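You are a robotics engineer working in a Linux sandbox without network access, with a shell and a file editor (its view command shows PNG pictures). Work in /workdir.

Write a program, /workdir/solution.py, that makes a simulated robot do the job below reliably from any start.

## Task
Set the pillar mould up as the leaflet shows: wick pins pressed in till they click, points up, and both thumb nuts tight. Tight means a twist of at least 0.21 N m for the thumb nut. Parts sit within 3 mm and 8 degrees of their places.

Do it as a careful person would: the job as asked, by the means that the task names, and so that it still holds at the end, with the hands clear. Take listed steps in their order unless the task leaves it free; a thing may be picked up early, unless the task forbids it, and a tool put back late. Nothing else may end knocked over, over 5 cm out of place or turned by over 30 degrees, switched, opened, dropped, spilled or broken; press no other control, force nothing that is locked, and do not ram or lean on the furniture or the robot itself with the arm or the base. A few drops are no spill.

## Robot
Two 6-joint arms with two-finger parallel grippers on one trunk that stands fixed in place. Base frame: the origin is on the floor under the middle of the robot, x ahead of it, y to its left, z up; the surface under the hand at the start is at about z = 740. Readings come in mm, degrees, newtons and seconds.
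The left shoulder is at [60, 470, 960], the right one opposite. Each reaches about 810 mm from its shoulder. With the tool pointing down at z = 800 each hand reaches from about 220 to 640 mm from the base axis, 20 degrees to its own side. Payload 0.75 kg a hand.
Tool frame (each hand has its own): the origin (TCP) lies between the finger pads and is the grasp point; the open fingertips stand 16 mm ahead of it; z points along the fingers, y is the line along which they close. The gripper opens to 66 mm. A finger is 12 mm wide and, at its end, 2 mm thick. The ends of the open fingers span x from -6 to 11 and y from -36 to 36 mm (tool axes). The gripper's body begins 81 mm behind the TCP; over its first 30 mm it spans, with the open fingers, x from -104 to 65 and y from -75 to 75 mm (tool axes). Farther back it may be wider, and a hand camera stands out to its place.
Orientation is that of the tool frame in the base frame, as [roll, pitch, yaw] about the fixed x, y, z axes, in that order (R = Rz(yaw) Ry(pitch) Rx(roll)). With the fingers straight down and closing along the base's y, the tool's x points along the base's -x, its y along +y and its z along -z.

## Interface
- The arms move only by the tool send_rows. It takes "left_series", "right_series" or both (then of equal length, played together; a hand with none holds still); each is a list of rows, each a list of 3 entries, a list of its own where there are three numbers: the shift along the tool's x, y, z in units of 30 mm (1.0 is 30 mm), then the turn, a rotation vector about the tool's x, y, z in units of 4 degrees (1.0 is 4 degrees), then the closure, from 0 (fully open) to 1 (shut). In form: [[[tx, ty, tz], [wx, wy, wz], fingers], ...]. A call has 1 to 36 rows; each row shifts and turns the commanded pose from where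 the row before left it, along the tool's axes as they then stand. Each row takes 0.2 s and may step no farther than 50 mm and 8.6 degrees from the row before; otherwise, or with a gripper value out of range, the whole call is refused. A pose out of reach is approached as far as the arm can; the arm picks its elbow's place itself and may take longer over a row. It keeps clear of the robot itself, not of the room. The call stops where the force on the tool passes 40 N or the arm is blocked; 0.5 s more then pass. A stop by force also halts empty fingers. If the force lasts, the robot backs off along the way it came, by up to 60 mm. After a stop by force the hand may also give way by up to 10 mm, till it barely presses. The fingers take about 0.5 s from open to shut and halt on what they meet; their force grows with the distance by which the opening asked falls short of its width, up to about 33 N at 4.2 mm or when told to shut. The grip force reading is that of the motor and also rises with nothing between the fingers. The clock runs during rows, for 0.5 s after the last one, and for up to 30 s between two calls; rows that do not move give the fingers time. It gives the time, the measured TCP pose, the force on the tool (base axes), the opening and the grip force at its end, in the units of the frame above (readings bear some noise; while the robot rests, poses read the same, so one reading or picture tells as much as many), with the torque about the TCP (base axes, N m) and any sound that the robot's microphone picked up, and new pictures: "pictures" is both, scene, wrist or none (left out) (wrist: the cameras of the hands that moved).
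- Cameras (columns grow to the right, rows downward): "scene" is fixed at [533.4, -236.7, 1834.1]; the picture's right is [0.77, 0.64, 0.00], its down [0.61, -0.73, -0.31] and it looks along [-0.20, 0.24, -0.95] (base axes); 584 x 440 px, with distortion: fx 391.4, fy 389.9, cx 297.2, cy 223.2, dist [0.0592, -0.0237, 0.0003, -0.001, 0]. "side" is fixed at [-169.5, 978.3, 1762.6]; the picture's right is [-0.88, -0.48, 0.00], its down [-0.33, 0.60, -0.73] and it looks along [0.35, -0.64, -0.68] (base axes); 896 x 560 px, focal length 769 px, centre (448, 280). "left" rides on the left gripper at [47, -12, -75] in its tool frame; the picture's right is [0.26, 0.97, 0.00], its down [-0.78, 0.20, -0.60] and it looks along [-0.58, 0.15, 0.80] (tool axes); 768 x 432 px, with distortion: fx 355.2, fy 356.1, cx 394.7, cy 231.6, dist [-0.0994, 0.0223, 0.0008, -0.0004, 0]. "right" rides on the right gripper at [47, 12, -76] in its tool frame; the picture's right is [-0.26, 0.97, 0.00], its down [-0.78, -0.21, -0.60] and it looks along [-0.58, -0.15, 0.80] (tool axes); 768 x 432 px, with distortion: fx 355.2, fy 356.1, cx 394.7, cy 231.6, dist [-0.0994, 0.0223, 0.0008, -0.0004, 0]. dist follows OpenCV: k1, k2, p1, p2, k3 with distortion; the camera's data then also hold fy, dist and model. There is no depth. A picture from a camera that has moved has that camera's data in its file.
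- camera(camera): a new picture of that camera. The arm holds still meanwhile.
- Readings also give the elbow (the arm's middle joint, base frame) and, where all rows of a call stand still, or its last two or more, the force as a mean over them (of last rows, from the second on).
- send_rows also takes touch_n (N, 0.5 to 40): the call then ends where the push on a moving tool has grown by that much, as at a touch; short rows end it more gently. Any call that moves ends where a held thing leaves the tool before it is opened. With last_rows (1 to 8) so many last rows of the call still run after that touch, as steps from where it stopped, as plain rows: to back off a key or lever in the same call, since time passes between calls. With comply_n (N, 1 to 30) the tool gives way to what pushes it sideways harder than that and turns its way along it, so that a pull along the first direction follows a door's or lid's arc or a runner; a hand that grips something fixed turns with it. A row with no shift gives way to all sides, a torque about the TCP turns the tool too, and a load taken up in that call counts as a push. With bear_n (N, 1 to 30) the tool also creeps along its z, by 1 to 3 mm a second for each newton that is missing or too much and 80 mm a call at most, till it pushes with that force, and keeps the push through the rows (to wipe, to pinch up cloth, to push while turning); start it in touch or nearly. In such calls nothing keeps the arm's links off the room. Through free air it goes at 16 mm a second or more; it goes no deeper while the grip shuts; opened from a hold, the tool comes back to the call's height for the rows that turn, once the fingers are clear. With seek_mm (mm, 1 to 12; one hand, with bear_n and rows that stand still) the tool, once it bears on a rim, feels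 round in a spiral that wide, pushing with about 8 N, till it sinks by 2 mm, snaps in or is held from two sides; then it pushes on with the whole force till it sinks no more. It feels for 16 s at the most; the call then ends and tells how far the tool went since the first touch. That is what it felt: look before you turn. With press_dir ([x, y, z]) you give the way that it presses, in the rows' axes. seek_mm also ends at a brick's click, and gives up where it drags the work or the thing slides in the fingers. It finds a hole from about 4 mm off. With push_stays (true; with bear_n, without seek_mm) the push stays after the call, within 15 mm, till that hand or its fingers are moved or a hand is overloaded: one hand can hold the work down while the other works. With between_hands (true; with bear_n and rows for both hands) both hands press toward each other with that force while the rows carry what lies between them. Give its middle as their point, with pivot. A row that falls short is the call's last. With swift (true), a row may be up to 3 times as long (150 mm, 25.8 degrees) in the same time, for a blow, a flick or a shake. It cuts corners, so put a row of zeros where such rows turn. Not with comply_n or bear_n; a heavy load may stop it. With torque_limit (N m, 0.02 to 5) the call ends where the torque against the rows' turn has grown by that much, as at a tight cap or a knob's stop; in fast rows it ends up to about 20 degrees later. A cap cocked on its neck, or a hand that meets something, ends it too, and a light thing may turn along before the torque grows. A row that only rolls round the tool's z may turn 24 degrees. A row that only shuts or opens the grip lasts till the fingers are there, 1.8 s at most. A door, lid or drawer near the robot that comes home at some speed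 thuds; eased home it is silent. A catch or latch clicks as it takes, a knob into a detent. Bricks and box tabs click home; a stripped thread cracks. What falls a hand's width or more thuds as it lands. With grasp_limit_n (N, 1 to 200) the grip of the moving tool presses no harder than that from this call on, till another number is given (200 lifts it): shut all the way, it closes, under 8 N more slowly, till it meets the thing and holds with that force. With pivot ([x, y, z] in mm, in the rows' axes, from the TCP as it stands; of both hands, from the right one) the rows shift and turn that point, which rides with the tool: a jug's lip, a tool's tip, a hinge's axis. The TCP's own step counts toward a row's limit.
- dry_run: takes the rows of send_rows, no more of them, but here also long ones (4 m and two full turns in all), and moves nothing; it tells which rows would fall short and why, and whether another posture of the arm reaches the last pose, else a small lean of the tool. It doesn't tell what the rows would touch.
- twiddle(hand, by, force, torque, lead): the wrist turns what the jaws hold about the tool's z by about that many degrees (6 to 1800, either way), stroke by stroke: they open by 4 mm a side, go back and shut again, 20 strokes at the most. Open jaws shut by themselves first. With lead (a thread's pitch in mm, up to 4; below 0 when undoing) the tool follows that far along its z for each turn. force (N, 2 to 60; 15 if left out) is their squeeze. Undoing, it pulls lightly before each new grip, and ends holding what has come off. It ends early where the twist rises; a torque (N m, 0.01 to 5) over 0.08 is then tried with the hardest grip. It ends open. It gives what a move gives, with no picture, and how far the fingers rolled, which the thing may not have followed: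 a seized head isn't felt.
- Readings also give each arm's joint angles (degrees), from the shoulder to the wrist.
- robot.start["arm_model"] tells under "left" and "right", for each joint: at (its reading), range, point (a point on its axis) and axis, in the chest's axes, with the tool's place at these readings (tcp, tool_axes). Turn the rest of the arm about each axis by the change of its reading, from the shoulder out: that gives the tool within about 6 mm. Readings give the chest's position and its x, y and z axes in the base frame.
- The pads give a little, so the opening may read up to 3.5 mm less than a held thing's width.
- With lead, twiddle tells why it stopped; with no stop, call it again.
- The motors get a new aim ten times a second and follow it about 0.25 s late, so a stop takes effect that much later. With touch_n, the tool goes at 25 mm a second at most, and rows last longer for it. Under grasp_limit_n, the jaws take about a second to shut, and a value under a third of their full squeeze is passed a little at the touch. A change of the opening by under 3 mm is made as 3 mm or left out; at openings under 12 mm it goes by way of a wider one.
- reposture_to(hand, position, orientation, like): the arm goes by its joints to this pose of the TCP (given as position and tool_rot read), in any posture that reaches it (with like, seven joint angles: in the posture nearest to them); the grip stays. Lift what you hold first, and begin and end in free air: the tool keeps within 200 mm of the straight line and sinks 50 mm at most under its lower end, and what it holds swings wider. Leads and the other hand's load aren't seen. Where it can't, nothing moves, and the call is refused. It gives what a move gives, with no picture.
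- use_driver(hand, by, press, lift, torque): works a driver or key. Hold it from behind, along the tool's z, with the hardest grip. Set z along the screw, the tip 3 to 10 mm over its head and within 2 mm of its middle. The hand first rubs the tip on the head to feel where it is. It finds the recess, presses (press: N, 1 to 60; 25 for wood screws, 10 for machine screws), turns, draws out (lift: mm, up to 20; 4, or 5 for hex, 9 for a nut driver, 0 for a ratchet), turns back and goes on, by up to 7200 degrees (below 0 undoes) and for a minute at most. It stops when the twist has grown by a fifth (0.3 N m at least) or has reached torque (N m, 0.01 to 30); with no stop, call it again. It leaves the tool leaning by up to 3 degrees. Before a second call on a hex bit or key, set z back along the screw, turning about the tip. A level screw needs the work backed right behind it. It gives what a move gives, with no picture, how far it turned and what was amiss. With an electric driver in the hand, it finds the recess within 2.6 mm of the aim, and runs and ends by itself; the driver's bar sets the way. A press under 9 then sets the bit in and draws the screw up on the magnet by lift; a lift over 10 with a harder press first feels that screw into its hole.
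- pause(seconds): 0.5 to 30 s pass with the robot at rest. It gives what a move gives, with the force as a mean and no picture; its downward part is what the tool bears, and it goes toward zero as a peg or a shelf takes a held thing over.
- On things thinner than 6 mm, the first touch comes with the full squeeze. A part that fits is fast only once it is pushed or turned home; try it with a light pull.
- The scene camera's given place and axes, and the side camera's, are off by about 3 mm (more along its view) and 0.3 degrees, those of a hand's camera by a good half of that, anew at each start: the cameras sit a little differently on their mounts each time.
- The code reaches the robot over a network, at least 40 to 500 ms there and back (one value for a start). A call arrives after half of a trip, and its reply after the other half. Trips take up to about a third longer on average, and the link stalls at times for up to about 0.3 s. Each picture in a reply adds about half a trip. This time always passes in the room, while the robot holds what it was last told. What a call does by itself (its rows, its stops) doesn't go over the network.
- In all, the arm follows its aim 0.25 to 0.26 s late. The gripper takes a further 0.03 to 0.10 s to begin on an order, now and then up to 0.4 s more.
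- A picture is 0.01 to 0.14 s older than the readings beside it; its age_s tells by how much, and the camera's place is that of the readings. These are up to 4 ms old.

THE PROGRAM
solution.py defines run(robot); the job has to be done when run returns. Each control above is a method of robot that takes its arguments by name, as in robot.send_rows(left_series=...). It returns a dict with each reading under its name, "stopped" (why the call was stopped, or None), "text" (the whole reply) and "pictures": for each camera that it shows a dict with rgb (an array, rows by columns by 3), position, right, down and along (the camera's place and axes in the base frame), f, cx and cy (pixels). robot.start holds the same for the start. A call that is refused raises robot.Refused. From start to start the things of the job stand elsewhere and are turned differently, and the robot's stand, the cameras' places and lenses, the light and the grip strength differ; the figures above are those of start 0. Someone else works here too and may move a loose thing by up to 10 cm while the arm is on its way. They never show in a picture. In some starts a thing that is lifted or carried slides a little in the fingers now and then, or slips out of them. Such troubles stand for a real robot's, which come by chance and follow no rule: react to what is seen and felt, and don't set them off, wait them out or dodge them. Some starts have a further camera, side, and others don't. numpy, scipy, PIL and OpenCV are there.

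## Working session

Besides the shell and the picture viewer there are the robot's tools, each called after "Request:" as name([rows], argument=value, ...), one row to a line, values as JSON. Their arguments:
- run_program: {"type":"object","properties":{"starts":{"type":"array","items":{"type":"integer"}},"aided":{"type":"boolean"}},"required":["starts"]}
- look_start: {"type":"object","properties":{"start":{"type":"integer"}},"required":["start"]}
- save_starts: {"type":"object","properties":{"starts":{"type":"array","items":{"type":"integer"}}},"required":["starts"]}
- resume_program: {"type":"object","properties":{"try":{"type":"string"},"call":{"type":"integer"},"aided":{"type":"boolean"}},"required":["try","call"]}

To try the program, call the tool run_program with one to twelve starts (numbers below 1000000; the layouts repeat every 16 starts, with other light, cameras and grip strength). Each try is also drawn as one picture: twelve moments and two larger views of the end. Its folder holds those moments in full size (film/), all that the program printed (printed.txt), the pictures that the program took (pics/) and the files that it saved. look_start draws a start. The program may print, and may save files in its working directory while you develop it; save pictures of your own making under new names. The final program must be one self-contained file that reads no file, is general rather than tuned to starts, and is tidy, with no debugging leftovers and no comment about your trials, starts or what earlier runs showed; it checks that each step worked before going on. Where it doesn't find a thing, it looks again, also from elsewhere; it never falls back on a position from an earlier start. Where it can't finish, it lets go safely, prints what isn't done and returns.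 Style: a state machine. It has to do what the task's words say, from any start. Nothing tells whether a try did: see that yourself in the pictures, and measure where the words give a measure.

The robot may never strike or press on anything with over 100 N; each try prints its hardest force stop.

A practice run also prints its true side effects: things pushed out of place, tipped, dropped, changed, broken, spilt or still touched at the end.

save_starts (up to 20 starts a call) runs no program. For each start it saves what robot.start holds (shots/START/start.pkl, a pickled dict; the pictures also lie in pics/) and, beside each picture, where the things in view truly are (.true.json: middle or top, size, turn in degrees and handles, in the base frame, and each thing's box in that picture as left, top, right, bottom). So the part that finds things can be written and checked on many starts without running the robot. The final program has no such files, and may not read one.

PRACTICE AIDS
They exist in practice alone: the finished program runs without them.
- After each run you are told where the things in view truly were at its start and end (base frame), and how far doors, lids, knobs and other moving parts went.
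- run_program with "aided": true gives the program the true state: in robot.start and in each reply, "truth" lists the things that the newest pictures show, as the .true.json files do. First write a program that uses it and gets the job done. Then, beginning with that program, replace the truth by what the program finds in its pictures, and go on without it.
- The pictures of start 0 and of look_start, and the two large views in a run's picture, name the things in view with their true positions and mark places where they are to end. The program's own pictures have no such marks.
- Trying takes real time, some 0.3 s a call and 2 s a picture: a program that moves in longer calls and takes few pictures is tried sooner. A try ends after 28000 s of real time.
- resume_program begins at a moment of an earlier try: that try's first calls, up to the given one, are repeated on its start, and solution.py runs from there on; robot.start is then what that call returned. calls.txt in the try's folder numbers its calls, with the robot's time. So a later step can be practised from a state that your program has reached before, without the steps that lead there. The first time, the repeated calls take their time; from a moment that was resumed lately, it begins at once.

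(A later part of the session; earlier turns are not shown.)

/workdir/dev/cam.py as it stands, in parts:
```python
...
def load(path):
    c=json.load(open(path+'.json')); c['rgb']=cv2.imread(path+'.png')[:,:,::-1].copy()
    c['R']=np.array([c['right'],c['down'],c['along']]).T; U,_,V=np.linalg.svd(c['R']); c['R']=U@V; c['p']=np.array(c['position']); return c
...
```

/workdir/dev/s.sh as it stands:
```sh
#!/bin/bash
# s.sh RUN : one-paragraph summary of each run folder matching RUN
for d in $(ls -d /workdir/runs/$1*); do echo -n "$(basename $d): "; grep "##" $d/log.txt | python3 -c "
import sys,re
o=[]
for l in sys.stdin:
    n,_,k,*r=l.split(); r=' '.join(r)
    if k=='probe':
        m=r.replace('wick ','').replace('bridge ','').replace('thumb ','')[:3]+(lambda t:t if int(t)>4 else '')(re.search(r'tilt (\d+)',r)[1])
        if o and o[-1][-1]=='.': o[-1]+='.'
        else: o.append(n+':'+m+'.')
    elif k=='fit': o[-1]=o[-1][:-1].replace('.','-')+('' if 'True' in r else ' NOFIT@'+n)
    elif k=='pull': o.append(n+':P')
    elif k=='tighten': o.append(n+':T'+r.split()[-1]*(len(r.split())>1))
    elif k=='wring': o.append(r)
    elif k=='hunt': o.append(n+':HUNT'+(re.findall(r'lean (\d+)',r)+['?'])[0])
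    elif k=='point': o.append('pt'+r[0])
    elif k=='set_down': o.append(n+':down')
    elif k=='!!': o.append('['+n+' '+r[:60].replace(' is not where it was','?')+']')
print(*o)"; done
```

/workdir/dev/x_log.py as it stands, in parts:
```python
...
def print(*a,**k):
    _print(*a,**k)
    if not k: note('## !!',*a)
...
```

Request:
run_program(starts=[232,233,234,235,236,237,238,239,240,242,243,244], aided=true)

```text
start 232: the program ran to its end; ended at 1050 s after 658 calls; force stops 0; side effects: none; picture: runs/049_start232/film.png
truly, at the start (base frame, mm): mould base middle [532.0, 41.0, 809.0], turned -55.0 degrees; square mould tube middle [361.0, 484.0, 782.0], turned 159.0 degrees; round mould tube middle [408.0, 392.0, 782.0], turned -71.0 degrees; hexagonal mould tube middle [417.0, 274.0, 782.0], turned 11.0 degrees; bridge bar middle [504.0, -257.0, 771.0], turned -98.0 degrees; washer middle [431.0, -166.0, 764.0], turned -98.0 degrees; washer middle [423.0, -219.0, 764.0], turned -98.0 degrees; wick pin middle [571.0, 342.0, 803.0], turned -95.0 degrees; wick pin middle [566.0, 292.0, 803.0], turned -95.0 degrees; wick pin middle [561.0, 242.0, 803.0], turned -95.0 degrees; thumb nut middle [416.0, -273.0, 770.0], turned -98.0 degrees; thumb nut middle [409.0, -326.0, 770.0], turned -98.0 degrees; parts board middle [459.0, -251.0, 753.0], turned -98.0 degrees; pin block middle [567.0, 293.0, 757.0], turned -96.0 degrees
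truly, at the end (base frame, mm): mould base middle [339.0, -9.0, 809.0], turned -90.0 degrees; square mould tube middle [339.0, 63.0, 800.0], turned 90.0 degrees; round mould tube middle [339.0, -9.0, 800.0], turned -125.0 degrees; hexagonal mould tube middle [339.0, -81.0, 800.0], turned -30.0 degrees; bridge bar middle [339.0, -9.0, 848.0], turned -90.0 degrees; washer middle [338.0, -132.0, 855.0], turned -31.0 degrees; washer middle [339.0, 112.0, 855.0], turned -116.0 degrees; wick pin middle [339.0, -81.0, 813.0], turned -165.0 degrees; wick pin middle [339.0, -9.0, 813.0], turned -103.0 degrees; wick pin middle [339.0, 63.0, 814.0], turned 49.0 degrees; thumb nut middle [338.0, -131.0, 873.0], turned -90.0 degrees; thumb nut middle [339.0, 113.0, 873.0], turned 158.0 degrees; parts board middle [460.0, -251.0, 753.0], turned -98.0 degrees
fit: the washer slipped out
fit: the washer slipped out
fit: the thumb nut slipped out
Not done: tightening, tightening

start 233: the program ran to its end; ended at 1145 s after 634 calls; force stops 0; side effects: none; picture: runs/049_start233/film.png
truly, at the start (base frame, mm): mould base middle [300.0, 229.0, 809.0], turned -92.0 degrees; square mould tube middle [505.0, 158.0, 782.0], turned 72.0 degrees; round mould tube middle [540.0, 518.0, 782.0], turned -49.0 degrees; hexagonal mould tube middle [322.0, 13.0, 782.0], turned -37.0 degrees; bridge bar middle [415.0, -283.0, 771.0], turned -113.0 degrees; washer middle [368.0, -176.0, 764.0], turned -113.0 degrees; washer middle [347.0, -226.0, 764.0], turned -113.0 degrees; wick pin middle [397.0, 274.0, 803.0], turned -82.0 degrees; wick pin middle [404.0, 224.0, 803.0], turned -82.0 degrees; wick pin middle [411.0, 175.0, 803.0], turned -82.0 degrees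; thumb nut middle [326.0, -275.0, 770.0], turned -113.0 degrees; thumb nut middle [305.0, -325.0, 770.0], turned -113.0 degrees; pin block middle [406.0, 225.0, 757.0], turned -82.0 degrees; parts board middle [374.0, -266.0, 753.0], turned -113.0 degrees; leaflet middle [733.0, 78.0, 873.0], turned -85.0 degrees
truly, at the end (base frame, mm): mould base middle [286.0, 11.0, 809.0], turned -89.0 degrees; square mould tube middle [285.0, 84.0, 800.0], turned 1.0 degrees; round mould tube middle [287.0, 11.0, 800.0], turned -112.0 degrees; hexagonal mould tube middle [287.0, -61.0, 800.0], turned -29.0 degrees; bridge bar middle [286.0, 11.0, 848.0], turned -89.0 degrees; washer middle [288.0, -111.0, 855.0], turned 31.0 degrees; washer middle [624.0, 25.0, 742.0], turned -94.0 degrees; wick pin middle [287.0, -61.0, 813.0], turned -161.0 degrees; wick pin middle [286.0, 11.0, 813.0], turned -87.0 degrees; wick pin middle [286.0, 83.0, 813.0], turned 67.0 degrees; thumb nut middle [327.0, -273.0, 770.0], turned -114.0 degrees; thumb nut middle [306.0, -323.0, 770.0], turned -114.0 degrees; parts board middle [375.0, -265.0, 753.0], turned -114.0 degrees; pin block middle [405.0, 225.0, 757.0], turned -82.0 degrees
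fit: the washer slipped out
fit: the washer slipped out
pick: the fingers missed the washer
fit: the washer slipped out
choose: no way to go on was found
choose: no way to go on was found
choose: no way to go on was found
choose: no way to go on was found
choose: no way to go on was found
choose: no way to go on was found
choose: no way to go on was found
choose: no way to go on was found
choose: no way to go on was found
choose: no way to go on was found
choose: no way to go on was found
choose: no way to go on was found
Not done: washer, thumb nut, thumb nut, tightening, tightening

start 234: the program ran to its end; ended at 1594 s after 850 calls; force stops 0; side effects: none; picture: runs/049_start234/film.png
truly, at the start (base frame, mm): mould base middle [510.0, 24.0, 809.0], turned -111.0 degrees; square mould tube middle [621.0, 367.0, 782.0], turned 70.0 degrees; round mould tube middle [342.0, 195.0, 782.0], turned -104.0 degrees; hexagonal mould tube middle [371.0, -118.0, 782.0], turned 14.0 degrees; bridge bar middle [520.0, -312.0, 771.0], turned -87.0 degrees; washer middle [431.0, -235.0, 764.0], turned -87.0 degrees; washer middle [433.0, -289.0, 764.0], turned -87.0 degrees; wick pin middle [491.0, 371.0, 803.0], turned -124.0 degrees; wick pin middle [463.0, 329.0, 803.0], turned -124.0 degrees; wick pin middle [435.0, 288.0, 803.0], turned -124.0 degrees; thumb nut middle [436.0, -343.0, 770.0], turned -87.0 degrees; thumb nut middle [438.0, -397.0, 770.0], turned -87.0 degrees; parts board middle [475.0, -314.0, 753.0], turned -87.0 degrees; pin block middle [465.0, 329.0, 757.0], turned -124.0 degrees
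truly, at the end (base frame, mm): mould base middle [364.0, -35.0, 809.0], turned -83.0 degrees; square mould tube middle [355.0, 36.0, 800.0], turned -173.0 degrees; round mould tube middle [364.0, -35.0, 800.0], turned -125.0 degrees; hexagonal mould tube middle [372.0, -107.0, 800.0], turned -143.0 degrees; bridge bar middle [365.0, -36.0, 848.0], turned -83.0 degrees; washer middle [379.0, -156.0, 855.0], turned 22.0 degrees; washer middle [349.0, 85.0, 855.0], turned -39.0 degrees; wick pin middle [373.0, -107.0, 813.0], turned 173.0 degrees; wick pin middle [364.0, -35.0, 813.0], turned -84.0 degrees; wick pin middle [356.0, 36.0, 813.0], turned -68.0 degrees; thumb nut middle [378.0, -157.0, 873.0], turned 180.0 degrees; thumb nut middle [350.0, 86.0, 873.0], turned -51.0 degrees; pin block middle [462.0, 329.0, 757.0], turned -124.0 degrees; parts board middle [475.0, -314.0, 753.0], turned -87.0 degrees
pick: the square tube is not where it was
fit: the hexagonal tube slipped out
fit: the thumb nut slipped out
Not done: tightening, tightening

start 235: the program ran to its end; ended at 887 s after 437 calls; force stops 0; side effects: none; picture: runs/049_start235/film.png
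truly, at the start (base frame, mm): mould base middle [401.0, -17.0, 809.0], turned -127.0 degrees; square mould tube middle [355.0, 177.0, 782.0], turned -87.0 degrees; round mould tube middle [392.0, 380.0, 782.0], turned 70.0 degrees; hexagonal mould tube middle [523.0, 413.0, 782.0], turned -117.0 degrees; bridge bar middle [450.0, -363.0, 771.0], turned -78.0 degrees; washer middle [350.0, -301.0, 764.0], turned -78.0 degrees; washer middle [361.0, -354.0, 764.0], turned -78.0 degrees; wick pin middle [610.0, 284.0, 803.0], turned -102.0 degrees; wick pin middle [600.0, 235.0, 803.0], turned -102.0 degrees; wick pin middle [589.0, 186.0, 803.0], turned -102.0 degrees; thumb nut middle [372.0, -407.0, 770.0], turned -78.0 degrees; thumb nut middle [383.0, -460.0, 770.0], turned -78.0 degrees; pin block middle [601.0, 235.0, 757.0], turned -102.0 degrees
truly, at the end (base frame, mm): mould base middle [460.0, 164.0, 809.0], turned -107.0 degrees; square mould tube middle [355.0, 177.0, 782.0], turned -87.0 degrees; round mould tube middle [392.0, 380.0, 782.0], turned 70.0 degrees; hexagonal mould tube middle [523.0, 413.0, 782.0], turned -117.0 degrees; bridge bar middle [450.0, -363.0, 771.0], turned -78.0 degrees; washer middle [350.0, -301.0, 764.0], turned -78.0 degrees; washer middle [361.0, -354.0, 764.0], turned -78.0 degrees; wick pin middle [549.0, 217.0, 742.0], turned 147.0 degrees; wick pin middle [525.0, 198.0, 742.0], turned 157.0 degrees; wick pin middle [589.0, 186.0, 803.0], turned -101.0 degrees; thumb nut middle [372.0, -407.0, 770.0], turned -78.0 degrees; thumb nut middle [383.0, -460.0, 770.0], turned -78.0 degrees; parts board middle [406.0, -372.0, 753.0], turned -78.0 degrees
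fit: the wick pin slipped out
fit: the wick pin slipped out
search: the wick pin was not found
search: the wick pin was not found
search: the wick pin was not found
Not done: wick pin, wick pin, wick pin, square tube, round tube, hexagonal tube, bridge bar, washer, washer, thumb nut, thumb nut, tightening, tightening

start 236: the program ran to its end; ended at 1181 s after 725 calls; force stops 0; side effects: mould bridge was dropped, not set down; mould nut was dropped, not set down; mould nut was dropped, not set down; picture: runs/049_start236/film.png
truly, at the start (base frame, mm): mould base middle [538.0, -116.0, 809.0], turned 166.0 degrees; square mould tube middle [582.0, 411.0, 782.0], turned 101.0 degrees; round mould tube middle [428.0, 70.0, 782.0], turned 8.0 degrees; hexagonal mould tube middle [375.0, 229.0, 782.0], turned 5.0 degrees; bridge bar middle [591.0, -403.0, 771.0], turned -82.0 degrees; washer middle [496.0, -334.0, 764.0], turned -82.0 degrees; washer middle [503.0, -387.0, 764.0], turned -82.0 degrees; wick pin middle [479.0, 295.0, 803.0], turned -53.0 degrees; wick pin middle [509.0, 255.0, 803.0], turned -53.0 degrees; wick pin middle [539.0, 215.0, 803.0], turned -53.0 degrees; thumb nut middle [511.0, -441.0, 770.0], turned -82.0 degrees; thumb nut middle [518.0, -494.0, 770.0], turned -82.0 degrees; pin block middle [510.0, 257.0, 757.0], turned -53.0 degrees
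truly, at the end (base frame, mm): mould base middle [422.0, -31.0, 809.0], turned 102.0 degrees; square mould tube middle [438.0, -101.0, 800.0], turned 12.0 degrees; round mould tube middle [422.0, -31.0, 800.0], turned 0.0 degrees; hexagonal mould tube middle [407.0, 40.0, 800.0], turned -18.0 degrees; bridge bar middle [422.0, -32.0, 848.0], turned 102.0 degrees; washer middle [447.0, -151.0, 855.0], turned -63.0 degrees; washer middle [396.0, 88.0, 855.0], turned -18.0 degrees; wick pin middle [407.0, 39.0, 813.0], turned 59.0 degrees; wick pin middle [422.0, -31.0, 813.0], turned -67.0 degrees; wick pin middle [437.0, -102.0, 813.0], turned -107.0 degrees; thumb nut middle [448.0, -150.0, 865.0], turned -60.0 degrees; thumb nut middle [397.0, 88.0, 873.0], turned -18.0 degrees; parts board middle [547.0, -409.0, 753.0], turned -82.0 degrees
fit: the bridge bar slipped out
fit: the thumb nut slipped out
fit: the thumb nut slipped out
Not done: tightening, tightening

start 237: the program ran to its end; ended at 1288 s after 795 calls; force stops 0; side effects: none; picture: runs/049_start237/film.png
truly, at the start (base frame, mm): mould base middle [512.0, 83.0, 809.0], turned 104.0 degrees; square mould tube middle [665.0, 533.0, 782.0], turned -32.0 degrees; round mould tube middle [412.0, 504.0, 782.0], turned 151.0 degrees; hexagonal mould tube middle [371.0, 250.0, 782.0], turned 71.0 degrees; bridge bar middle [563.0, -268.0, 771.0], turned -78.0 degrees; washer middle [463.0, -206.0, 764.0], turned -78.0 degrees; washer middle [475.0, -259.0, 764.0], turned -78.0 degrees; wick pin middle [483.0, 396.0, 803.0], turned -100.0 degrees; wick pin middle [475.0, 346.0, 803.0], turned -100.0 degrees; wick pin middle [466.0, 297.0, 803.0], turned -100.0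 degrees; thumb nut middle [486.0, -312.0, 770.0], turned -78.0 degrees; thumb nut middle [497.0, -365.0, 770.0], turned -78.0 degrees; pin block middle [476.0, 347.0, 757.0], turned -100.0 degrees; parts board middle [519.0, -277.0, 753.0], turned -78.0 degrees; leaflet middle [754.0, 107.0, 873.0], turned -101.0 degrees
truly, at the end (base frame, mm): mould base middle [343.0, -101.0, 809.0], turned 92.0 degrees; square mould tube middle [346.0, -172.0, 800.0], turned -88.0 degrees; round mould tube middle [343.0, -101.0, 800.0], turned -156.0 degrees; hexagonal mould tube middle [341.0, -29.0, 800.0], turned 32.0 degrees; bridge bar middle [343.0, -101.0, 848.0], turned -88.0 degrees; washer middle [347.0, -223.0, 855.0], turned -101.0 degrees; washer middle [338.0, 21.0, 855.0], turned 34.0 degrees; wick pin middle [340.0, -29.0, 813.0], turned 2.0 degrees; wick pin middle [343.0, -101.0, 813.0], turned -17.0 degrees; wick pin middle [346.0, -173.0, 815.0], turned 123.0 degrees; thumb nut middle [347.0, -223.0, 873.0], turned -25.0 degrees; thumb nut middle [339.0, 21.0, 873.0], turned -132.0 degrees; pin block middle [476.0, 347.0, 757.0], turned -100.0 degrees
fit: the washer slipped out
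fit: the washer slipped out
fit: the thumb nut slipped out
fit: the thumb nut slipped out
Not done: tightening, tightening

start 238: the program ran to its end; ended at 1572 s after 816 calls; force stops 0; side effects: none; picture: runs/049_start238/film.png
truly, at the start (base frame, mm): mould base middle [314.0, -169.0, 809.0], turned 97.0 degrees; square mould tube middle [434.0, 11.0, 782.0], turned -178.0 degrees; round mould tube middle [563.0, 76.0, 782.0], turned -54.0 degrees; hexagonal mould tube middle [288.0, 329.0, 782.0], turned -97.0 degrees; bridge bar middle [552.0, -330.0, 771.0], turned -99.0 degrees; washer middle [481.0, -236.0, 764.0], turned -99.0 degrees; washer middle [473.0, -290.0, 764.0], turned -99.0 degrees; wick pin middle [537.0, 304.0, 803.0], turned -86.0 degrees; wick pin middle [540.0, 254.0, 803.0], turned -86.0 degrees; wick pin middle [543.0, 204.0, 803.0], turned -86.0 degrees; thumb nut middle [464.0, -343.0, 770.0], turned -99.0 degrees; thumb nut middle [456.0, -396.0, 770.0], turned -99.0 degrees; pin block middle [541.0, 255.0, 757.0], turned -86.0 degrees
truly, at the end (base frame, mm): mould base middle [310.0, -92.0, 809.0], turned 91.0 degrees; square mould tube middle [312.0, -165.0, 800.0], turned -179.0 degrees; round mould tube middle [310.0, -93.0, 800.0], turned -92.0 degrees; hexagonal mould tube middle [308.0, -20.0, 800.0], turned -149.0 degrees; bridge bar middle [310.0, -93.0, 848.0], turned 91.0 degrees; washer middle [312.0, -215.0, 855.0], turned -89.0 degrees; washer middle [307.0, 29.0, 855.0], turned -74.0 degrees; wick pin middle [308.0, -20.0, 813.0], turned 45.0 degrees; wick pin middle [310.0, -92.0, 813.0], turned -77.0 degrees; wick pin middle [311.0, -164.0, 813.0], turned -112.0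 degrees; thumb nut middle [312.0, -214.0, 873.0], turned -103.0 degrees; thumb nut middle [307.0, 30.0, 873.0], turned 91.0 degrees; parts board middle [507.0, -323.0, 753.0], turned -99.0 degrees
fit: the bridge bar slipped out
shove: the fingers did not get behind the bridge bar
fit: the thumb nut slipped out
fit: the thumb nut slipped out
choose: no way to go on was found
Not done: tightening, tightening

start 239: the program ran to its end; ended at 769 s after 429 calls; force stops 0; side effects: none; picture: runs/049_start239/film.png
truly, at the start (base frame, mm): mould base middle [353.0, 91.0, 809.0], turned -74.0 degrees; square mould tube middle [554.0, 524.0, 782.0], turned 88.0 degrees; round mould tube middle [686.0, 318.0, 782.0], turned -11.0 degrees; hexagonal mould tube middle [560.0, 175.0, 782.0], turned 160.0 degrees; bridge bar middle [542.0, -216.0, 771.0], turned -103.0 degrees; washer middle [478.0, -118.0, 764.0], turned -103.0 degrees; washer middle [465.0, -171.0, 764.0], turned -103.0 degrees; wick pin middle [470.0, 428.0, 803.0], turned -107.0 degrees; wick pin middle [455.0, 380.0, 803.0], turned -107.0 degrees; wick pin middle [440.0, 332.0, 803.0], turned -107.0 degrees; thumb nut middle [453.0, -223.0, 770.0], turned -103.0 degrees; thumb nut middle [440.0, -276.0, 770.0], turned -103.0 degrees; pin block middle [457.0, 380.0, 757.0], turned -107.0 degrees; parts board middle [498.0, -206.0, 753.0], turned -103.0 degrees
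truly, at the end (base frame, mm): mould base middle [339.0, 122.0, 809.0], turned -72.0 degrees; square mould tube middle [317.0, 190.0, 800.0], turned 18.0 degrees; round mould tube middle [339.0, 121.0, 800.0], turned -70.0 degrees; hexagonal mould tube middle [361.0, 53.0, 800.0], turned 168.0 degrees; bridge bar middle [542.0, -216.0, 771.0], turned -103.0 degrees; washer middle [478.0, -118.0, 764.0], turned -103.0 degrees; washer middle [465.0, -171.0, 764.0], turned -103.0 degrees; wick pin middle [361.0, 54.0, 813.0], turned -176.0 degrees; wick pin middle [339.0, 122.0, 813.0], turned 161.0 degrees; thumb nut middle [453.0, -223.0, 770.0], turned -103.0 degrees; thumb nut middle [440.0, -276.0, 770.0], turned -103.0 degrees; pin block middle [455.0, 380.0, 757.0], turned -107.0 degrees
fit: the square tube slipped out
pick: the hexagonal tube is not where it was
fit: the hexagonal tube slipped out
fit: the round tube slipped out
Not done: bridge bar, washer, washer, thumb nut, thumb nut, tightening, tightening

start 240: the program ran to its end; ended at 1213 s after 699 calls; force stops 0; side effects: none; picture: runs/049_start240/film.png
truly, at the start (base frame, mm): mould base middle [379.0, 114.0, 809.0], turned 172.0 degrees; square mould tube middle [425.0, 449.0, 782.0], turned -119.0 degrees; round mould tube middle [298.0, 496.0, 782.0], turned -5.0 degrees; hexagonal mould tube middle [295.0, 298.0, 782.0], turned -42.0 degrees; bridge bar middle [421.0, -274.0, 771.0], turned -112.0 degrees; washer middle [372.0, -168.0, 764.0], turned -112.0 degrees; washer middle [352.0, -218.0, 764.0], turned -112.0 degrees; wick pin middle [509.0, 378.0, 803.0], turned -93.0 degrees; wick pin middle [507.0, 328.0, 803.0], turned -93.0 degrees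; wick pin middle [504.0, 278.0, 803.0], turned -93.0 degrees; thumb nut middle [332.0, -268.0, 770.0], turned -112.0 degrees; thumb nut middle [312.0, -318.0, 770.0], turned -112.0 degrees; pin block middle [508.0, 329.0, 757.0], turned -93.0 degrees; parts board middle [379.0, -258.0, 753.0], turned -112.0 degrees; leaflet middle [657.0, 67.0, 873.0], turned -91.0 degrees
truly, at the end (base frame, mm): mould base middle [280.0, -33.0, 809.0], turned 84.0 degrees; square mould tube middle [273.0, -105.0, 800.0], turned 174.0 degrees; round mould tube middle [280.0, -33.0, 800.0], turned -130.0 degrees; hexagonal mould tube middle [288.0, 39.0, 800.0], turned -156.0 degrees; bridge bar middle [280.0, -33.0, 848.0], turned -96.0 degrees; washer middle [268.0, -155.0, 855.0], turned -126.0 degrees; washer middle [292.0, 89.0, 855.0], turned -81.0 degrees; wick pin middle [287.0, 39.0, 813.0], turned 6.0 degrees; wick pin middle [280.0, -33.0, 813.0], turned -142.0 degrees; wick pin middle [273.0, -105.0, 815.0], turned -112.0 degrees; thumb nut middle [268.0, -154.0, 873.0], turned -95.0 degrees; thumb nut middle [292.0, 88.0, 873.0], turned 83.0 degrees; parts board middle [381.0, -258.0, 753.0], turned -112.0 degrees; pin block middle [507.0, 329.0, 757.0], turned -94.0 degrees
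fit: the bridge bar slipped out
fit: the thumb nut slipped out
Not done: tightening, tightening

start 242: the program ran to its end; ended at 860 s after 476 calls; force stops 0; side effects: none; picture: runs/049_start242/film.png
truly, at the start (base frame, mm): mould base middle [396.0, 19.0, 809.0], turned -79.0 degrees; square mould tube middle [350.0, 318.0, 782.0], turned 143.0 degrees; round mould tube middle [474.0, 443.0, 782.0], turned 93.0 degrees; hexagonal mould tube middle [514.0, 101.0, 782.0], turned 15.0 degrees; bridge bar middle [493.0, -321.0, 771.0], turned -96.0 degrees; washer middle [417.0, -231.0, 764.0], turned -96.0 degrees; washer middle [411.0, -285.0, 764.0], turned -96.0 degrees; wick pin middle [490.0, 342.0, 803.0], turned -77.0 degrees; wick pin middle [502.0, 294.0, 803.0], turned -77.0 degrees; wick pin middle [513.0, 245.0, 803.0], turned -77.0 degrees; thumb nut middle [405.0, -339.0, 770.0], turned -96.0 degrees; thumb nut middle [399.0, -392.0, 770.0], turned -96.0 degrees; pin block middle [503.0, 295.0, 757.0], turned -77.0 degrees; parts board middle [448.0, -316.0, 753.0], turned -96.0 degrees
truly, at the end (base frame, mm): mould base middle [388.0, 126.0, 809.0], turned -87.0 degrees; square mould tube middle [385.0, 198.0, 800.0], turned 93.0 degrees; round mould tube middle [388.0, 126.0, 800.0], turned 44.0 degrees; hexagonal mould tube middle [391.0, 54.0, 800.0], turned -147.0 degrees; bridge bar middle [493.0, -321.0, 771.0], turned -96.0 degrees; washer middle [417.0, -231.0, 764.0], turned -96.0 degrees; washer middle [411.0, -285.0, 764.0], turned -96.0 degrees; wick pin middle [392.0, 55.0, 813.0], turned -144.0 degrees; wick pin middle [388.0, 126.0, 813.0], turned -152.0 degrees; wick pin middle [385.0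, 198.0, 813.0], turned 58.0 degrees; thumb nut middle [405.0, -339.0, 770.0], turned -96.0 degrees; thumb nut middle [399.0, -392.0, 770.0], turned -96.0 degrees; parts board middle [448.0, -316.0, 753.0], turned -96.0 degrees; pin block middle [500.0, 298.0, 757.0], turned -76.0 degrees
fit: the wick pin slipped out
fit: the wick pin slipped out
fit: the square tube slipped out
Not done: bridge bar, washer, washer, thumb nut, thumb nut, tightening, tightening

start 243: the program ran to its end; ended at 1538 s after 833 calls; force stops 0; side effects: none; picture: runs/049_start243/film.png
truly, at the start (base frame, mm): mould base middle [503.0, 67.0, 809.0], turned 24.0 degrees; square mould tube middle [401.0, 316.0, 782.0], turned -86.0 degrees; round mould tube middle [394.0, 244.0, 782.0], turned 160.0 degrees; hexagonal mould tube middle [621.0, 403.0, 782.0], turned 159.0 degrees; bridge bar middle [469.0, -293.0, 771.0], turned -109.0 degrees; washer middle [414.0, -190.0, 764.0], turned -109.0 degrees; washer middle [397.0, -241.0, 764.0], turned -109.0 degrees; wick pin middle [508.0, 403.0, 803.0], turned -78.0 degrees; wick pin middle [519.0, 354.0, 803.0], turned -78.0 degrees; wick pin middle [529.0, 306.0, 803.0], turned -78.0 degrees; thumb nut middle [379.0, -292.0, 770.0], turned -109.0 degrees; thumb nut middle [362.0, -343.0, 770.0], turned -109.0 degrees; parts board middle [426.0, -279.0, 753.0], turned -109.0 degrees; pin block middle [520.0, 356.0, 757.0], turned -78.0 degrees
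truly, at the end (base frame, mm): mould base middle [375.0, 4.0, 809.0], turned 96.0 degrees; square mould tube middle [383.0, -67.0, 800.0], turned 96.0 degrees; round mould tube middle [375.0, 5.0, 800.0], turned -158.0 degrees; hexagonal mould tube middle [367.0, 76.0, 800.0], turned 96.0 degrees; bridge bar middle [375.0, 4.0, 848.0], turned -84.0 degrees; washer middle [362.0, 126.0, 855.0], turned -98.0 degrees; washer middle [388.0, -117.0, 855.0], turned -84.0 degrees; wick pin middle [367.0, 76.0, 813.0], turned 37.0 degrees; wick pin middle [375.0, 4.0, 813.0], turned -72.0 degrees; wick pin middle [383.0, -67.0, 813.0], turned -127.0 degrees; thumb nut middle [188.0, 126.0, 60.0], turned -105.0 degrees; thumb nut middle [362.0, -343.0, 770.0], turned -109.0 degrees; parts board middle [426.0, -279.0, 753.0], turned -109.0 degrees; pin block middle [520.0, 356.0, 757.0], turned -79.0 degrees
fit: the bridge bar slipped out
pick: the bridge bar slipped out
fit: the thumb nut slipped out
search: the thumb nut was not found
search: the thumb nut was not found
search: the thumb nut was not found
Not done: thumb nut, thumb nut, tightening, tightening

start 244: the program ran to its end; ended at 1875 s after 1131 calls; force stops 0; side effects: none; picture: runs/049_start244/film.png
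truly, at the start (base frame, mm): mould base middle [534.0, 126.0, 809.0], turned 141.0 degrees; square mould tube middle [798.0, 329.0, 782.0], turned 111.0 degrees; round mould tube middle [464.0, 389.0, 782.0], turned -55.0 degrees; hexagonal mould tube middle [567.0, 301.0, 782.0], turned -104.0 degrees; bridge bar middle [544.0, -231.0, 771.0], turned -110.0 degrees; washer middle [493.0, -126.0, 764.0], turned -110.0 degrees; washer middle [474.0, -176.0, 764.0], turned -110.0 degrees; wick pin middle [615.0, 511.0, 803.0], turned -99.0 degrees; wick pin middle [606.0, 462.0, 803.0], turned -99.0 degrees; wick pin middle [598.0, 412.0, 803.0], turned -99.0 degrees; thumb nut middle [455.0, -227.0, 770.0], turned -110.0 degrees; thumb nut middle [436.0, -278.0, 770.0], turned -110.0 degrees; parts board middle [502.0, -216.0, 753.0], turned -110.0 degrees; pin block middle [608.0, 462.0, 757.0], turned -99.0 degrees
truly, at the end (base frame, mm): mould base middle [387.0, 10.0, 809.0], turned 87.0 degrees; square mould tube middle [384.0, -61.0, 800.0], turned -93.0 degrees; round mould tube middle [387.0, 11.0, 800.0], turned -104.0 degrees; hexagonal mould tube middle [390.0, 83.0, 800.0], turned -153.0 degrees; bridge bar middle [387.0, 10.0, 848.0], turned -93.0 degrees; washer middle [381.0, -112.0, 855.0], turned -73.0 degrees; washer middle [392.0, 132.0, 855.0], turned 140.0 degrees; wick pin middle [390.0, 82.0, 813.0], turned -17.0 degrees; wick pin middle [387.0, 11.0, 813.0], turned 149.0 degrees; wick pin middle [383.0, -61.0, 813.0], turned -123.0 degrees; thumb nut middle [381.0, -111.0, 873.0], turned 98.0 degrees; thumb nut middle [392.0, 132.0, 873.0], turned 170.0 degrees
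fit: the washer slipped out
pick: the fingers missed the washer
fit: the washer slipped out
fit: the thumb nut slipped out
fit: the thumb nut slipped out
Not done: tightening, tightening
```

```bash
cd /workdir; sed -i "s/    elif k=='point'/    elif k=='shove': o.append(n+':SHOVE')\n    elif k=='forced': o.append('f')\n    elif k=='point'/" dev/s.sh; bash dev/s.sh 049 | sed 's/\[[0-9]* choose: no way to go on was found\]/NW/g; s/ slipped out/ SLIP/g; s/\[[0-9]* Not done.*//' | cut -c1-700; grep -h -E '## (hunt|shove)' runs/049_*/log.txt | grep -B1 -A1 shove | cut -c1-170
```

```text
049_start232: 83:down 110:P 141:pin 171:pin 208:pin 237:squ 263:rou 292:hex 321:P 341:P 363:P 385:bar [405 fit: the washer SLIP] 427:HUNT1 469:was [487 fit: the washer SLIP] 509:HUNT1 543:was25 577:nut [593 fit: the thumb nut SLIP] 615:HUNT1 651:nut24 
049_start233: 78:pin 111:pin- 153:pin 188:squ 214:rou 240:hex 272:P 298:bar [319 fit: the washer SLIP] 341:HUNT25 [357 fit: the washer SLIP] 379:HUNT1 [391 pick: the fingers missed the washer] 425:was30.. [438 fit: the washer SLIP] 464:HUNT? 480:HUNT1 NW NW 512:P 558:was16- 611:P NW NW NW NW NW NW NW NW NW NW 
049_start234: 87:P 115:P 145:pin 184:pin 213:pin [225 pick: the square tube?] 273:squ 299:rou 330:down 356:P [370 fit: the hexagonal tube SLIP] 392:HUNT90 429:down 459:down 478:hex 507:P 531:bar 561:was 603:was19 [620 fit: the thumb nut SLIP] 642:HUNT179 680:down 718:down 760:nut 794:nut20-- 
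049_start235: 81:P [95 fit: the wick pin SLIP] 117:HUNT92 [130 fit: the wick pin SLIP] 152:HUNT? 167:HUNT? 183:HUNT? 196:HUNT? 212:HUNT? 228:HUNT? [228 search: the wick pin was not found] 254:HUNT? 269:HUNT? 285:HUNT? 298:HUNT? 314:HUNT? 330:HUNT? [330 search: the wick pin was not found] 356:HUNT? 371:HUNT? 387:HUNT? 400:HUNT? 416:HUNT? 432:HUNT? [432 search: the wick pin was not found] 
049_start236: 82:down 107:down 132:P 154:P 180:P 204:pin 243:pin 271:pin 300:squ 324:rou 353:hex 384:P [395 fit: the bridge bar SLIP] 417:HUNT3 461:bar5--- 535:was 563:was25 [579 fit: the thumb nut SLIP] 601:HUNT28 638:nut [657 fit: the thumb nut SLIP] 679:HUNT1 718:nut26 
049_start237: 85:P 104:P 127:P 153:pin 181:pin 212:pin 244:rou 271:hex 302:squ10 334:P 361:P 396:bar [419 fit: the washer SLIP] 441:HUNT1 f 460:SHOVE 479:HUNT1 508:was [524 fit: the washer SLIP] 546:HUNT1 572:was5 [592 fit: the thumb nut SLIP] 614:HUNT27 641:nut [659 fit: the thumb nut SLIP] 681:HUNT180 716:down 752:down 788:nut7 
049_start238: 80:P 103:P 133:pin 162:pin 194:pin 223:hex 252:squ5 289:down 309:rou 341:P [355 fit: the bridge bar SLIP] 377:HUNT1 f [396 shove: the fingers did not get behind the bridge bar] 437:bar- 482:was 515:was [536 fit: the thumb nut SLIP] 558:HUNT0 599:nut [616 fit: the thumb nut SLIP] 638:HUNT90 NW 667:P 722:down 761:down 789:nut8- 
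049_start239: 74:P 95:pin 128:pin 164:pin [189 fit: the square tube SLIP] 208:HUNT0 233:squ [242 pick: the hexagonal tube?] [276 fit: the hexagonal tube SLIP] 299:HUNT0 323:hex 365:down [380 fit: the round tube SLIP] 399:HUNT0 422:rou 
049_start240: 81:pin 114:pin 143:pin- 186:squ 213:rou 241:hex 268:P 293:P 318:P [330 fit: the bridge bar SLIP] 352:HUNT0 390:bar 422:was 449:was14 484:nut [501 fit: the thumb nut SLIP] 520:HUNT179 552:down 592:down 631:nut17---- 
049_start242: 78:P [90 fit: the wick pin SLIP] 112:HUNT2 132:pin [151 fit: the wick pin SLIP] 173:HUNT90 205:down ptF ptT 235:pin60 240:down 262:pin 298:pin [315 fit: the square tube SLIP] 331:HUNT90 f 351:SHOVE 370:HUNT91 389:rou 422:down 442:squ 469:hex 
049_start243: 84:P 111:P 136:pin 168:pin 202:pin 230:squ 255:rou 287:hex 316:P 340:P [360 fit: the bridge bar SLIP] 382:HUNT0 [405 pick: the bridge bar SLIP] 431:HUNT1 466:bar 493:was 518:was29 [541 fit: the thumb nut SLIP] 563:HUNT? 578:HUNT? 593:HUNT? 609:HUNT? 622:HUNT? 637:HUNT? [637 search: the thumb nut was not found] 660:HUNT? 675:HUNT? 690:HUNT? 706:HUNT? 719:HUNT? 734:HUNT? [734 search: the thumb nut was not found] 757:HUNT? 772:HUNT? 787:HUNT? 803:HUNT? 816:HUNT? 831:HUNT? [831 search: the thumb nut was not found] 
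049_start244: 79:P 103:P 124:pin 162:pin 191:pin 223:rou 250:hex 287:down 308:squ 333:P 353:P 372:P 392:P 414:P 440:P 461:P 480:P 504:P 529:bar- [572 fit: the washer SLIP] 593:HUNT1 [611 pick: the fingers missed the washer] 651:was [668 fit: the washer SLIP] 690:HUNT1 724:was35 [740 fit: the thumb nut SLIP] 762:HUNT179 799:down 837:down 885:down 921:nut [939 fit: the thumb nut SLIP] 960:HUNT179 f 979:SHOVE 998:HUNT179 1036:down 1084:down 1124:nut35 
441 ## hunt washer [ 497. -183.  753.] lean 1 [([499.0, -184.0, 754.0], -22.0, 180)]
460 ## shove right washer [ 505. -208.  767.] [ 494. -169.  767.] tilt 0
479 ## hunt washer [ 495. -153.  740.] lean 1 [([496.0, -154.0, 742.0], -32.0, 180)]
--
331 ## hunt square tube [419. 326. 763.] lean 90 [([423.0, 322.0, 761.0], 33.0, 90)]
351 ## shove left square tube [379. 399. 757.] [399. 364. 757.] tilt 0
370 ## hunt square tube [432. 304. 763.] lean 91 [([436.0, 300.0, 761.0], 29.0, 90)]
--
960 ## hunt thumb nut [ 457. -141.  760.] lean 179 [([463.0, -138.0, 760.0], 62.0, 180)]
979 ## shove right thumb nut [ 451. -175.  769.] [ 461. -136.  769.] tilt 40
998 ## hunt thumb nut [ 473. -119.  759.] lean 179 [([478.0, -117.0, 760.0], 53.0, 180)]
```

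```bash
cd /workdir && for s in 237 240; do grep -E "click|probe wick" runs/049_start$s/log.txt | cut -c1-200 | grep -E "##|heard"; echo; done; ls runs/049_start237 | grep -v -E "fit_|hold_"; awk '$1>=625 && $1<=650' runs/049_start236/log.txt | cut -c1-200
```

```text
153 ## probe wick pin tilt 1 [ 0.61  0.45 -2.88]
156 press<click<fit l t282 [382.7  60.4 826.1] F [-5.  7.  6.] T -0.03 w 2.6 32 heard: snap
156 ## click True [ 0.67  0.2  -9.82]
181 ## probe wick pin tilt 1 [ 1.92  0.1  -3.93]
185 press<click<fit l t325 [437.4 112.5 823.4] F [ 5. -5. 13.] T -0.03 w 2.6 32 heard: snap
185 ## click True [  0.84  -0.15 -12.26]
212 ## probe wick pin tilt 1 [ 0.16 -0.08 -2.75]
217 press<click<fit l t370 [488.4 167.6 822.9] F [-9.  5.  8.] T 0.01 w 2.6 32 heard: snap
217 ## click True [  0.14  -0.99 -11.15]

81 ## probe wick pin tilt 1 [-0.66 -0.66 -2.53]
84 press<click<fit l t162 [454.  102.9 824.1] F [-10.   9.   6.] T 0.04 w 2.7 32 heard: snap
84 ## click True [-0.27 -0.96 -8.33]
114 ## probe wick pin tilt 1 [-0.18 -0.71 -2.77]
119 press<click<fit l t218 [379.8 112.3 823.1] F [ 2. -1. 11.] T 0.01 w 2.7 33 heard: snap
119 ## click True [  1.55  -0.64 -10.69]
143 ## probe wick pin tilt 3 [ 0.39  0.39 -0.93]
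144 ## click False [ 0.43  0.42 -0.85]
153 ## probe wick pin tilt 0 [-1.57 -0.9  -4.82]
158 press<click<fit l t290 [302.2 125.4 821.9] F [-2.  3.  8.] T -0.07 w 2.7 32 heard: snap
158 ## click True [ -3.03   0.7  -12.92]

calls.txt
film
film.png
follow.pkl
hunt_0441.pkl
hunt_0479.pkl
hunt_0546.pkl
hunt_0614.pkl
hunt_0681.pkl
log.txt
pics
printed.txt
scene.pkl
scene_0045.pkl
scene_0425.pkl
scene_0463.pkl
scene_0530.pkl
scene_0598.pkl
scene_0665.pkl
solution.py
625 glide<probe<fit r t1024 [ 451.2 -146.5  906.1] F [4. 3. 6.] T -0.01 w 28.3 32 
626 nudge<line_up<probe r t1025 [ 451.2 -146.7  905.8] F [-0.  1.  3.] T 0.01 w 28.3 31 
627 nudge<line_up<probe r t1026 [ 451.8 -146.9  905.7] F [7. 5. 3.] T 0.02 w 28.3 31 
628 nudge<line_up<probe r t1027 [ 450.6 -147.6  903.6] F [6. 3. 2.] T 0.02 w 28.3 31 
629 nudge<line_up<probe r t1028 [ 450.6 -147.5  903.6] F [-13. -10.  -2.] T -0.02 w 28.3 32 
630 nudge<line_up<probe r t1029 [ 450.7 -147.3  903.6] F [-10.  -8.  -0.] T -0.02 w 28.3 31 
631 nudge<line_up<probe r t1030 [ 451.4 -146.4  904.8] F [-6. -6. -2.] T 0.01 w 28.3 32 
632 nudge<line_up<probe r t1032 [ 451.6 -146.2  904.8] F [-3. -2. -1.] T 0.0 w 28.3 32 
633 nudge<line_up<probe r t1032 [ 451.6 -146.3  904.7] F [2. 1. 1.] T -0.03 w 28.3 31 
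634 nudge<line_up<probe r t1034 [ 450.5 -147.4  904.5] F [-7. -4. -2.] T -0.06 w 28.3 32 
635 nudge<line_up<probe r t1035 [ 450.6 -147.3  904.1] F [-12.  -9.  -1.] T -0.01 w 28.3 31 
636 swing<probe<fit r t1036 [ 450.6 -147.5  901.6] F [-10.  -8.  -2.] T -0.03 w 28.3 32 
637 swing<probe<fit r t1037 [ 450.9 -148.7  896.7] F [-0. -1.  3.] T 0.02 w 28.3 32 
638 swing<probe<fit r t1038 [ 450.4 -148.8  892. ] F [-13. -10.  -0.] T 0.02 w 28.3 31 
638 ## probe thumb nut tilt 1 [ 1.19  0.81 -5.65]
639 glide<sink<fit r t1040 [ 451.  -147.6  885.6] F [-1. -0.  3.] T -0.02 w 28.3 31 
640 camera right look<sink<fit
640    hold thumb nut 0.74 101 slid [-0.1 -0.   0. ] [-0.  -1.7 -0. ]
640 ## sink True [ -0.49   0.28 -12.14]
641 press<let_go<fit r t1042 [ 451.1 -147.5  885.2] F [12.  9.  2.] T 0.01 w 28.3 32 
642 grip<let_go<fit r t1043 [ 451.2 -147.5  884.9] F [11.  9.  0.] T -0.04 w 39.3 0 
643 glide<let_go<fit r t1045 [ 450.6 -148.6  915.7] F [-2. -2. -8.] T 0.02 w 39.3 0 
643 ## fit True
643 ## choose PICK right thumb nut tilt 25 122.0
644 grip<pick<pick r t1046 [ 450.8 -148.2  917.1] F [ 3.  2. -5.] T 0.01 w 66.0 0 
645 travel<travel<pick r t1051 [ 522.5 -492.4  897.8] F [ 4. -1.  6.] T 0.12 w 66.0 0 
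646 travel<travel<pick r t1052 [ 517.  -499.2  820.8] F [ 4. -0.  5.] T 0.15 w 66.0 0 
647 camera right look<pick<pick
647    fit thumb nut 0.96 110 d [-0.1  0.3 -0.7 -0.  -0.  -0.6]
648 glide<pick<pick r t1054 [ 519.2 -496.   803.7] F [ 4. -1.  4.] T 0.03 w 51.0 0 
649 nudge<settle<pick r t1055 [ 515.7 -495.6  802.2] F [-6.  1.  0.] T -0.13 w 51.0 0 
650 nudge<settle<pick r t1056 [ 516.4 -497.8  802.4] F [-6.  1.  3.] T 0.13 w 51.0 0 
```

```bash
cd /workdir && python3 - <<'E'
import pickle,glob
for s in (237,240,236):
  for f in sorted(glob.glob('runs/049_start%d/hunt_*.pkl'%s)):
    d=pickle.load(open(f,'rb')); print(f[5:],[(t['name'][-3:],t['centre'],t.get('foot_top_z'),t['tilt']) for t in d['truth'] if 'wick' in t['name'] or (s==236 and 'nut' in t['name'])])
print(d['truth'][0])
E
grep -l . runs/*/result* 2>/dev/null | head -2
```

```text
049_start237/hunt_0441.pkl [('pin', [340.0, -29.0, 813.0], [758.0, 868.0], 0), ('pin', [343.0, -101.0, 813.0], [758.0, 868.0], 0), ('pin', [346.0, -173.0, 815.0], [760.0, 870.0], 0)]
049_start237/hunt_0479.pkl [('pin', [340.0, -29.0, 813.0], [758.0, 868.0], 0), ('pin', [343.0, -101.0, 813.0], [758.0, 868.0], 0), ('pin', [346.0, -173.0, 815.0], [760.0, 870.0], 0)]
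049_start237/hunt_0546.pkl [('pin', [340.0, -29.0, 813.0], [758.0, 868.0], 0), ('pin', [343.0, -101.0, 813.0], [758.0, 868.0], 0), ('pin', [346.0, -173.0, 815.0], [760.0, 870.0], 0)]
049_start237/hunt_0614.pkl [('pin', [340.0, -29.0, 813.0], [758.0, 868.0], 0), ('pin', [343.0, -101.0, 813.0], [758.0, 868.0], 0), ('pin', [346.0, -173.0, 815.0], [760.0, 870.0], 0)]
049_start237/hunt_0681.pkl [('pin', [340.0, -29.0, 813.0], [758.0, 868.0], 0), ('pin', [343.0, -101.0, 813.0], [758.0, 868.0], 0), ('pin', [346.0, -173.0, 815.0], [760.0, 870.0], 0)]
049_start240/hunt_0352.pkl [('pin', [288.0, 39.0, 813.0], [758.0, 868.0], 0), ('pin', [280.0, -33.0, 813.0], [758.0, 868.0], 0), ('pin', [273.0, -105.0, 815.0], [760.0, 870.0], 0)]
049_start240/hunt_0520.pkl [('pin', [288.0, 39.0, 813.0], [758.0, 868.0], 0), ('pin', [280.0, -33.0, 813.0], [758.0, 868.0], 0), ('pin', [273.0, -105.0, 815.0], [760.0, 870.0], 0)]
049_start236/hunt_0417.pkl [('pin', [407.0, 40.0, 813.0], [758.0, 868.0], 0), ('pin', [422.0, -31.0, 813.0], [758.0, 868.0], 0), ('pin', [438.0, -101.0, 813.0], [758.0, 868.0], 0), ('nut', [511.0, -441.0, 770.0], [762.0, 778.0], 0), ('nut', [518.0, -494.0, 770.0], [762.0, 778.0], 0)]
049_start236/hunt_0601.pkl [('pin', [407.0, 39.0, 813.0], [758.0, 868.0], 0), ('pin', [422.0, -31.0, 813.0], [758.0, 868.0], 0), ('pin', [437.0, -102.0, 813.0], [758.0, 868.0], 0), ('nut', [543.0, -320.0, 767.0], [750.0, 785.0], 143), ('nut', [518.0, -494.0, 770.0], [762.0, 778.0], 0)]
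049_start236/hunt_0679.pkl [('pin', [407.0, 39.0, 813.0], [758.0, 868.0], 0), ('pin', [422.0, -31.0, 813.0], [758.0, 868.0], 0), ('pin', [437.0, -102.0, 813.0], [758.0, 868.0], 0), ('nut', [448.0, -150.0, 865.0], [857.0, 873.0], 180), ('nut', [536.0, -475.0, 760.0], [752.0, 768.0], 0)]
{'name': 'mould base', 'centre': [422.0, -31.0, 809.0], 'size': [290.0, 90.0, 139.0], 'yaw': 102.0, 'tilt': 0, 'foot_top_z': [740.0, 879.0]}
```

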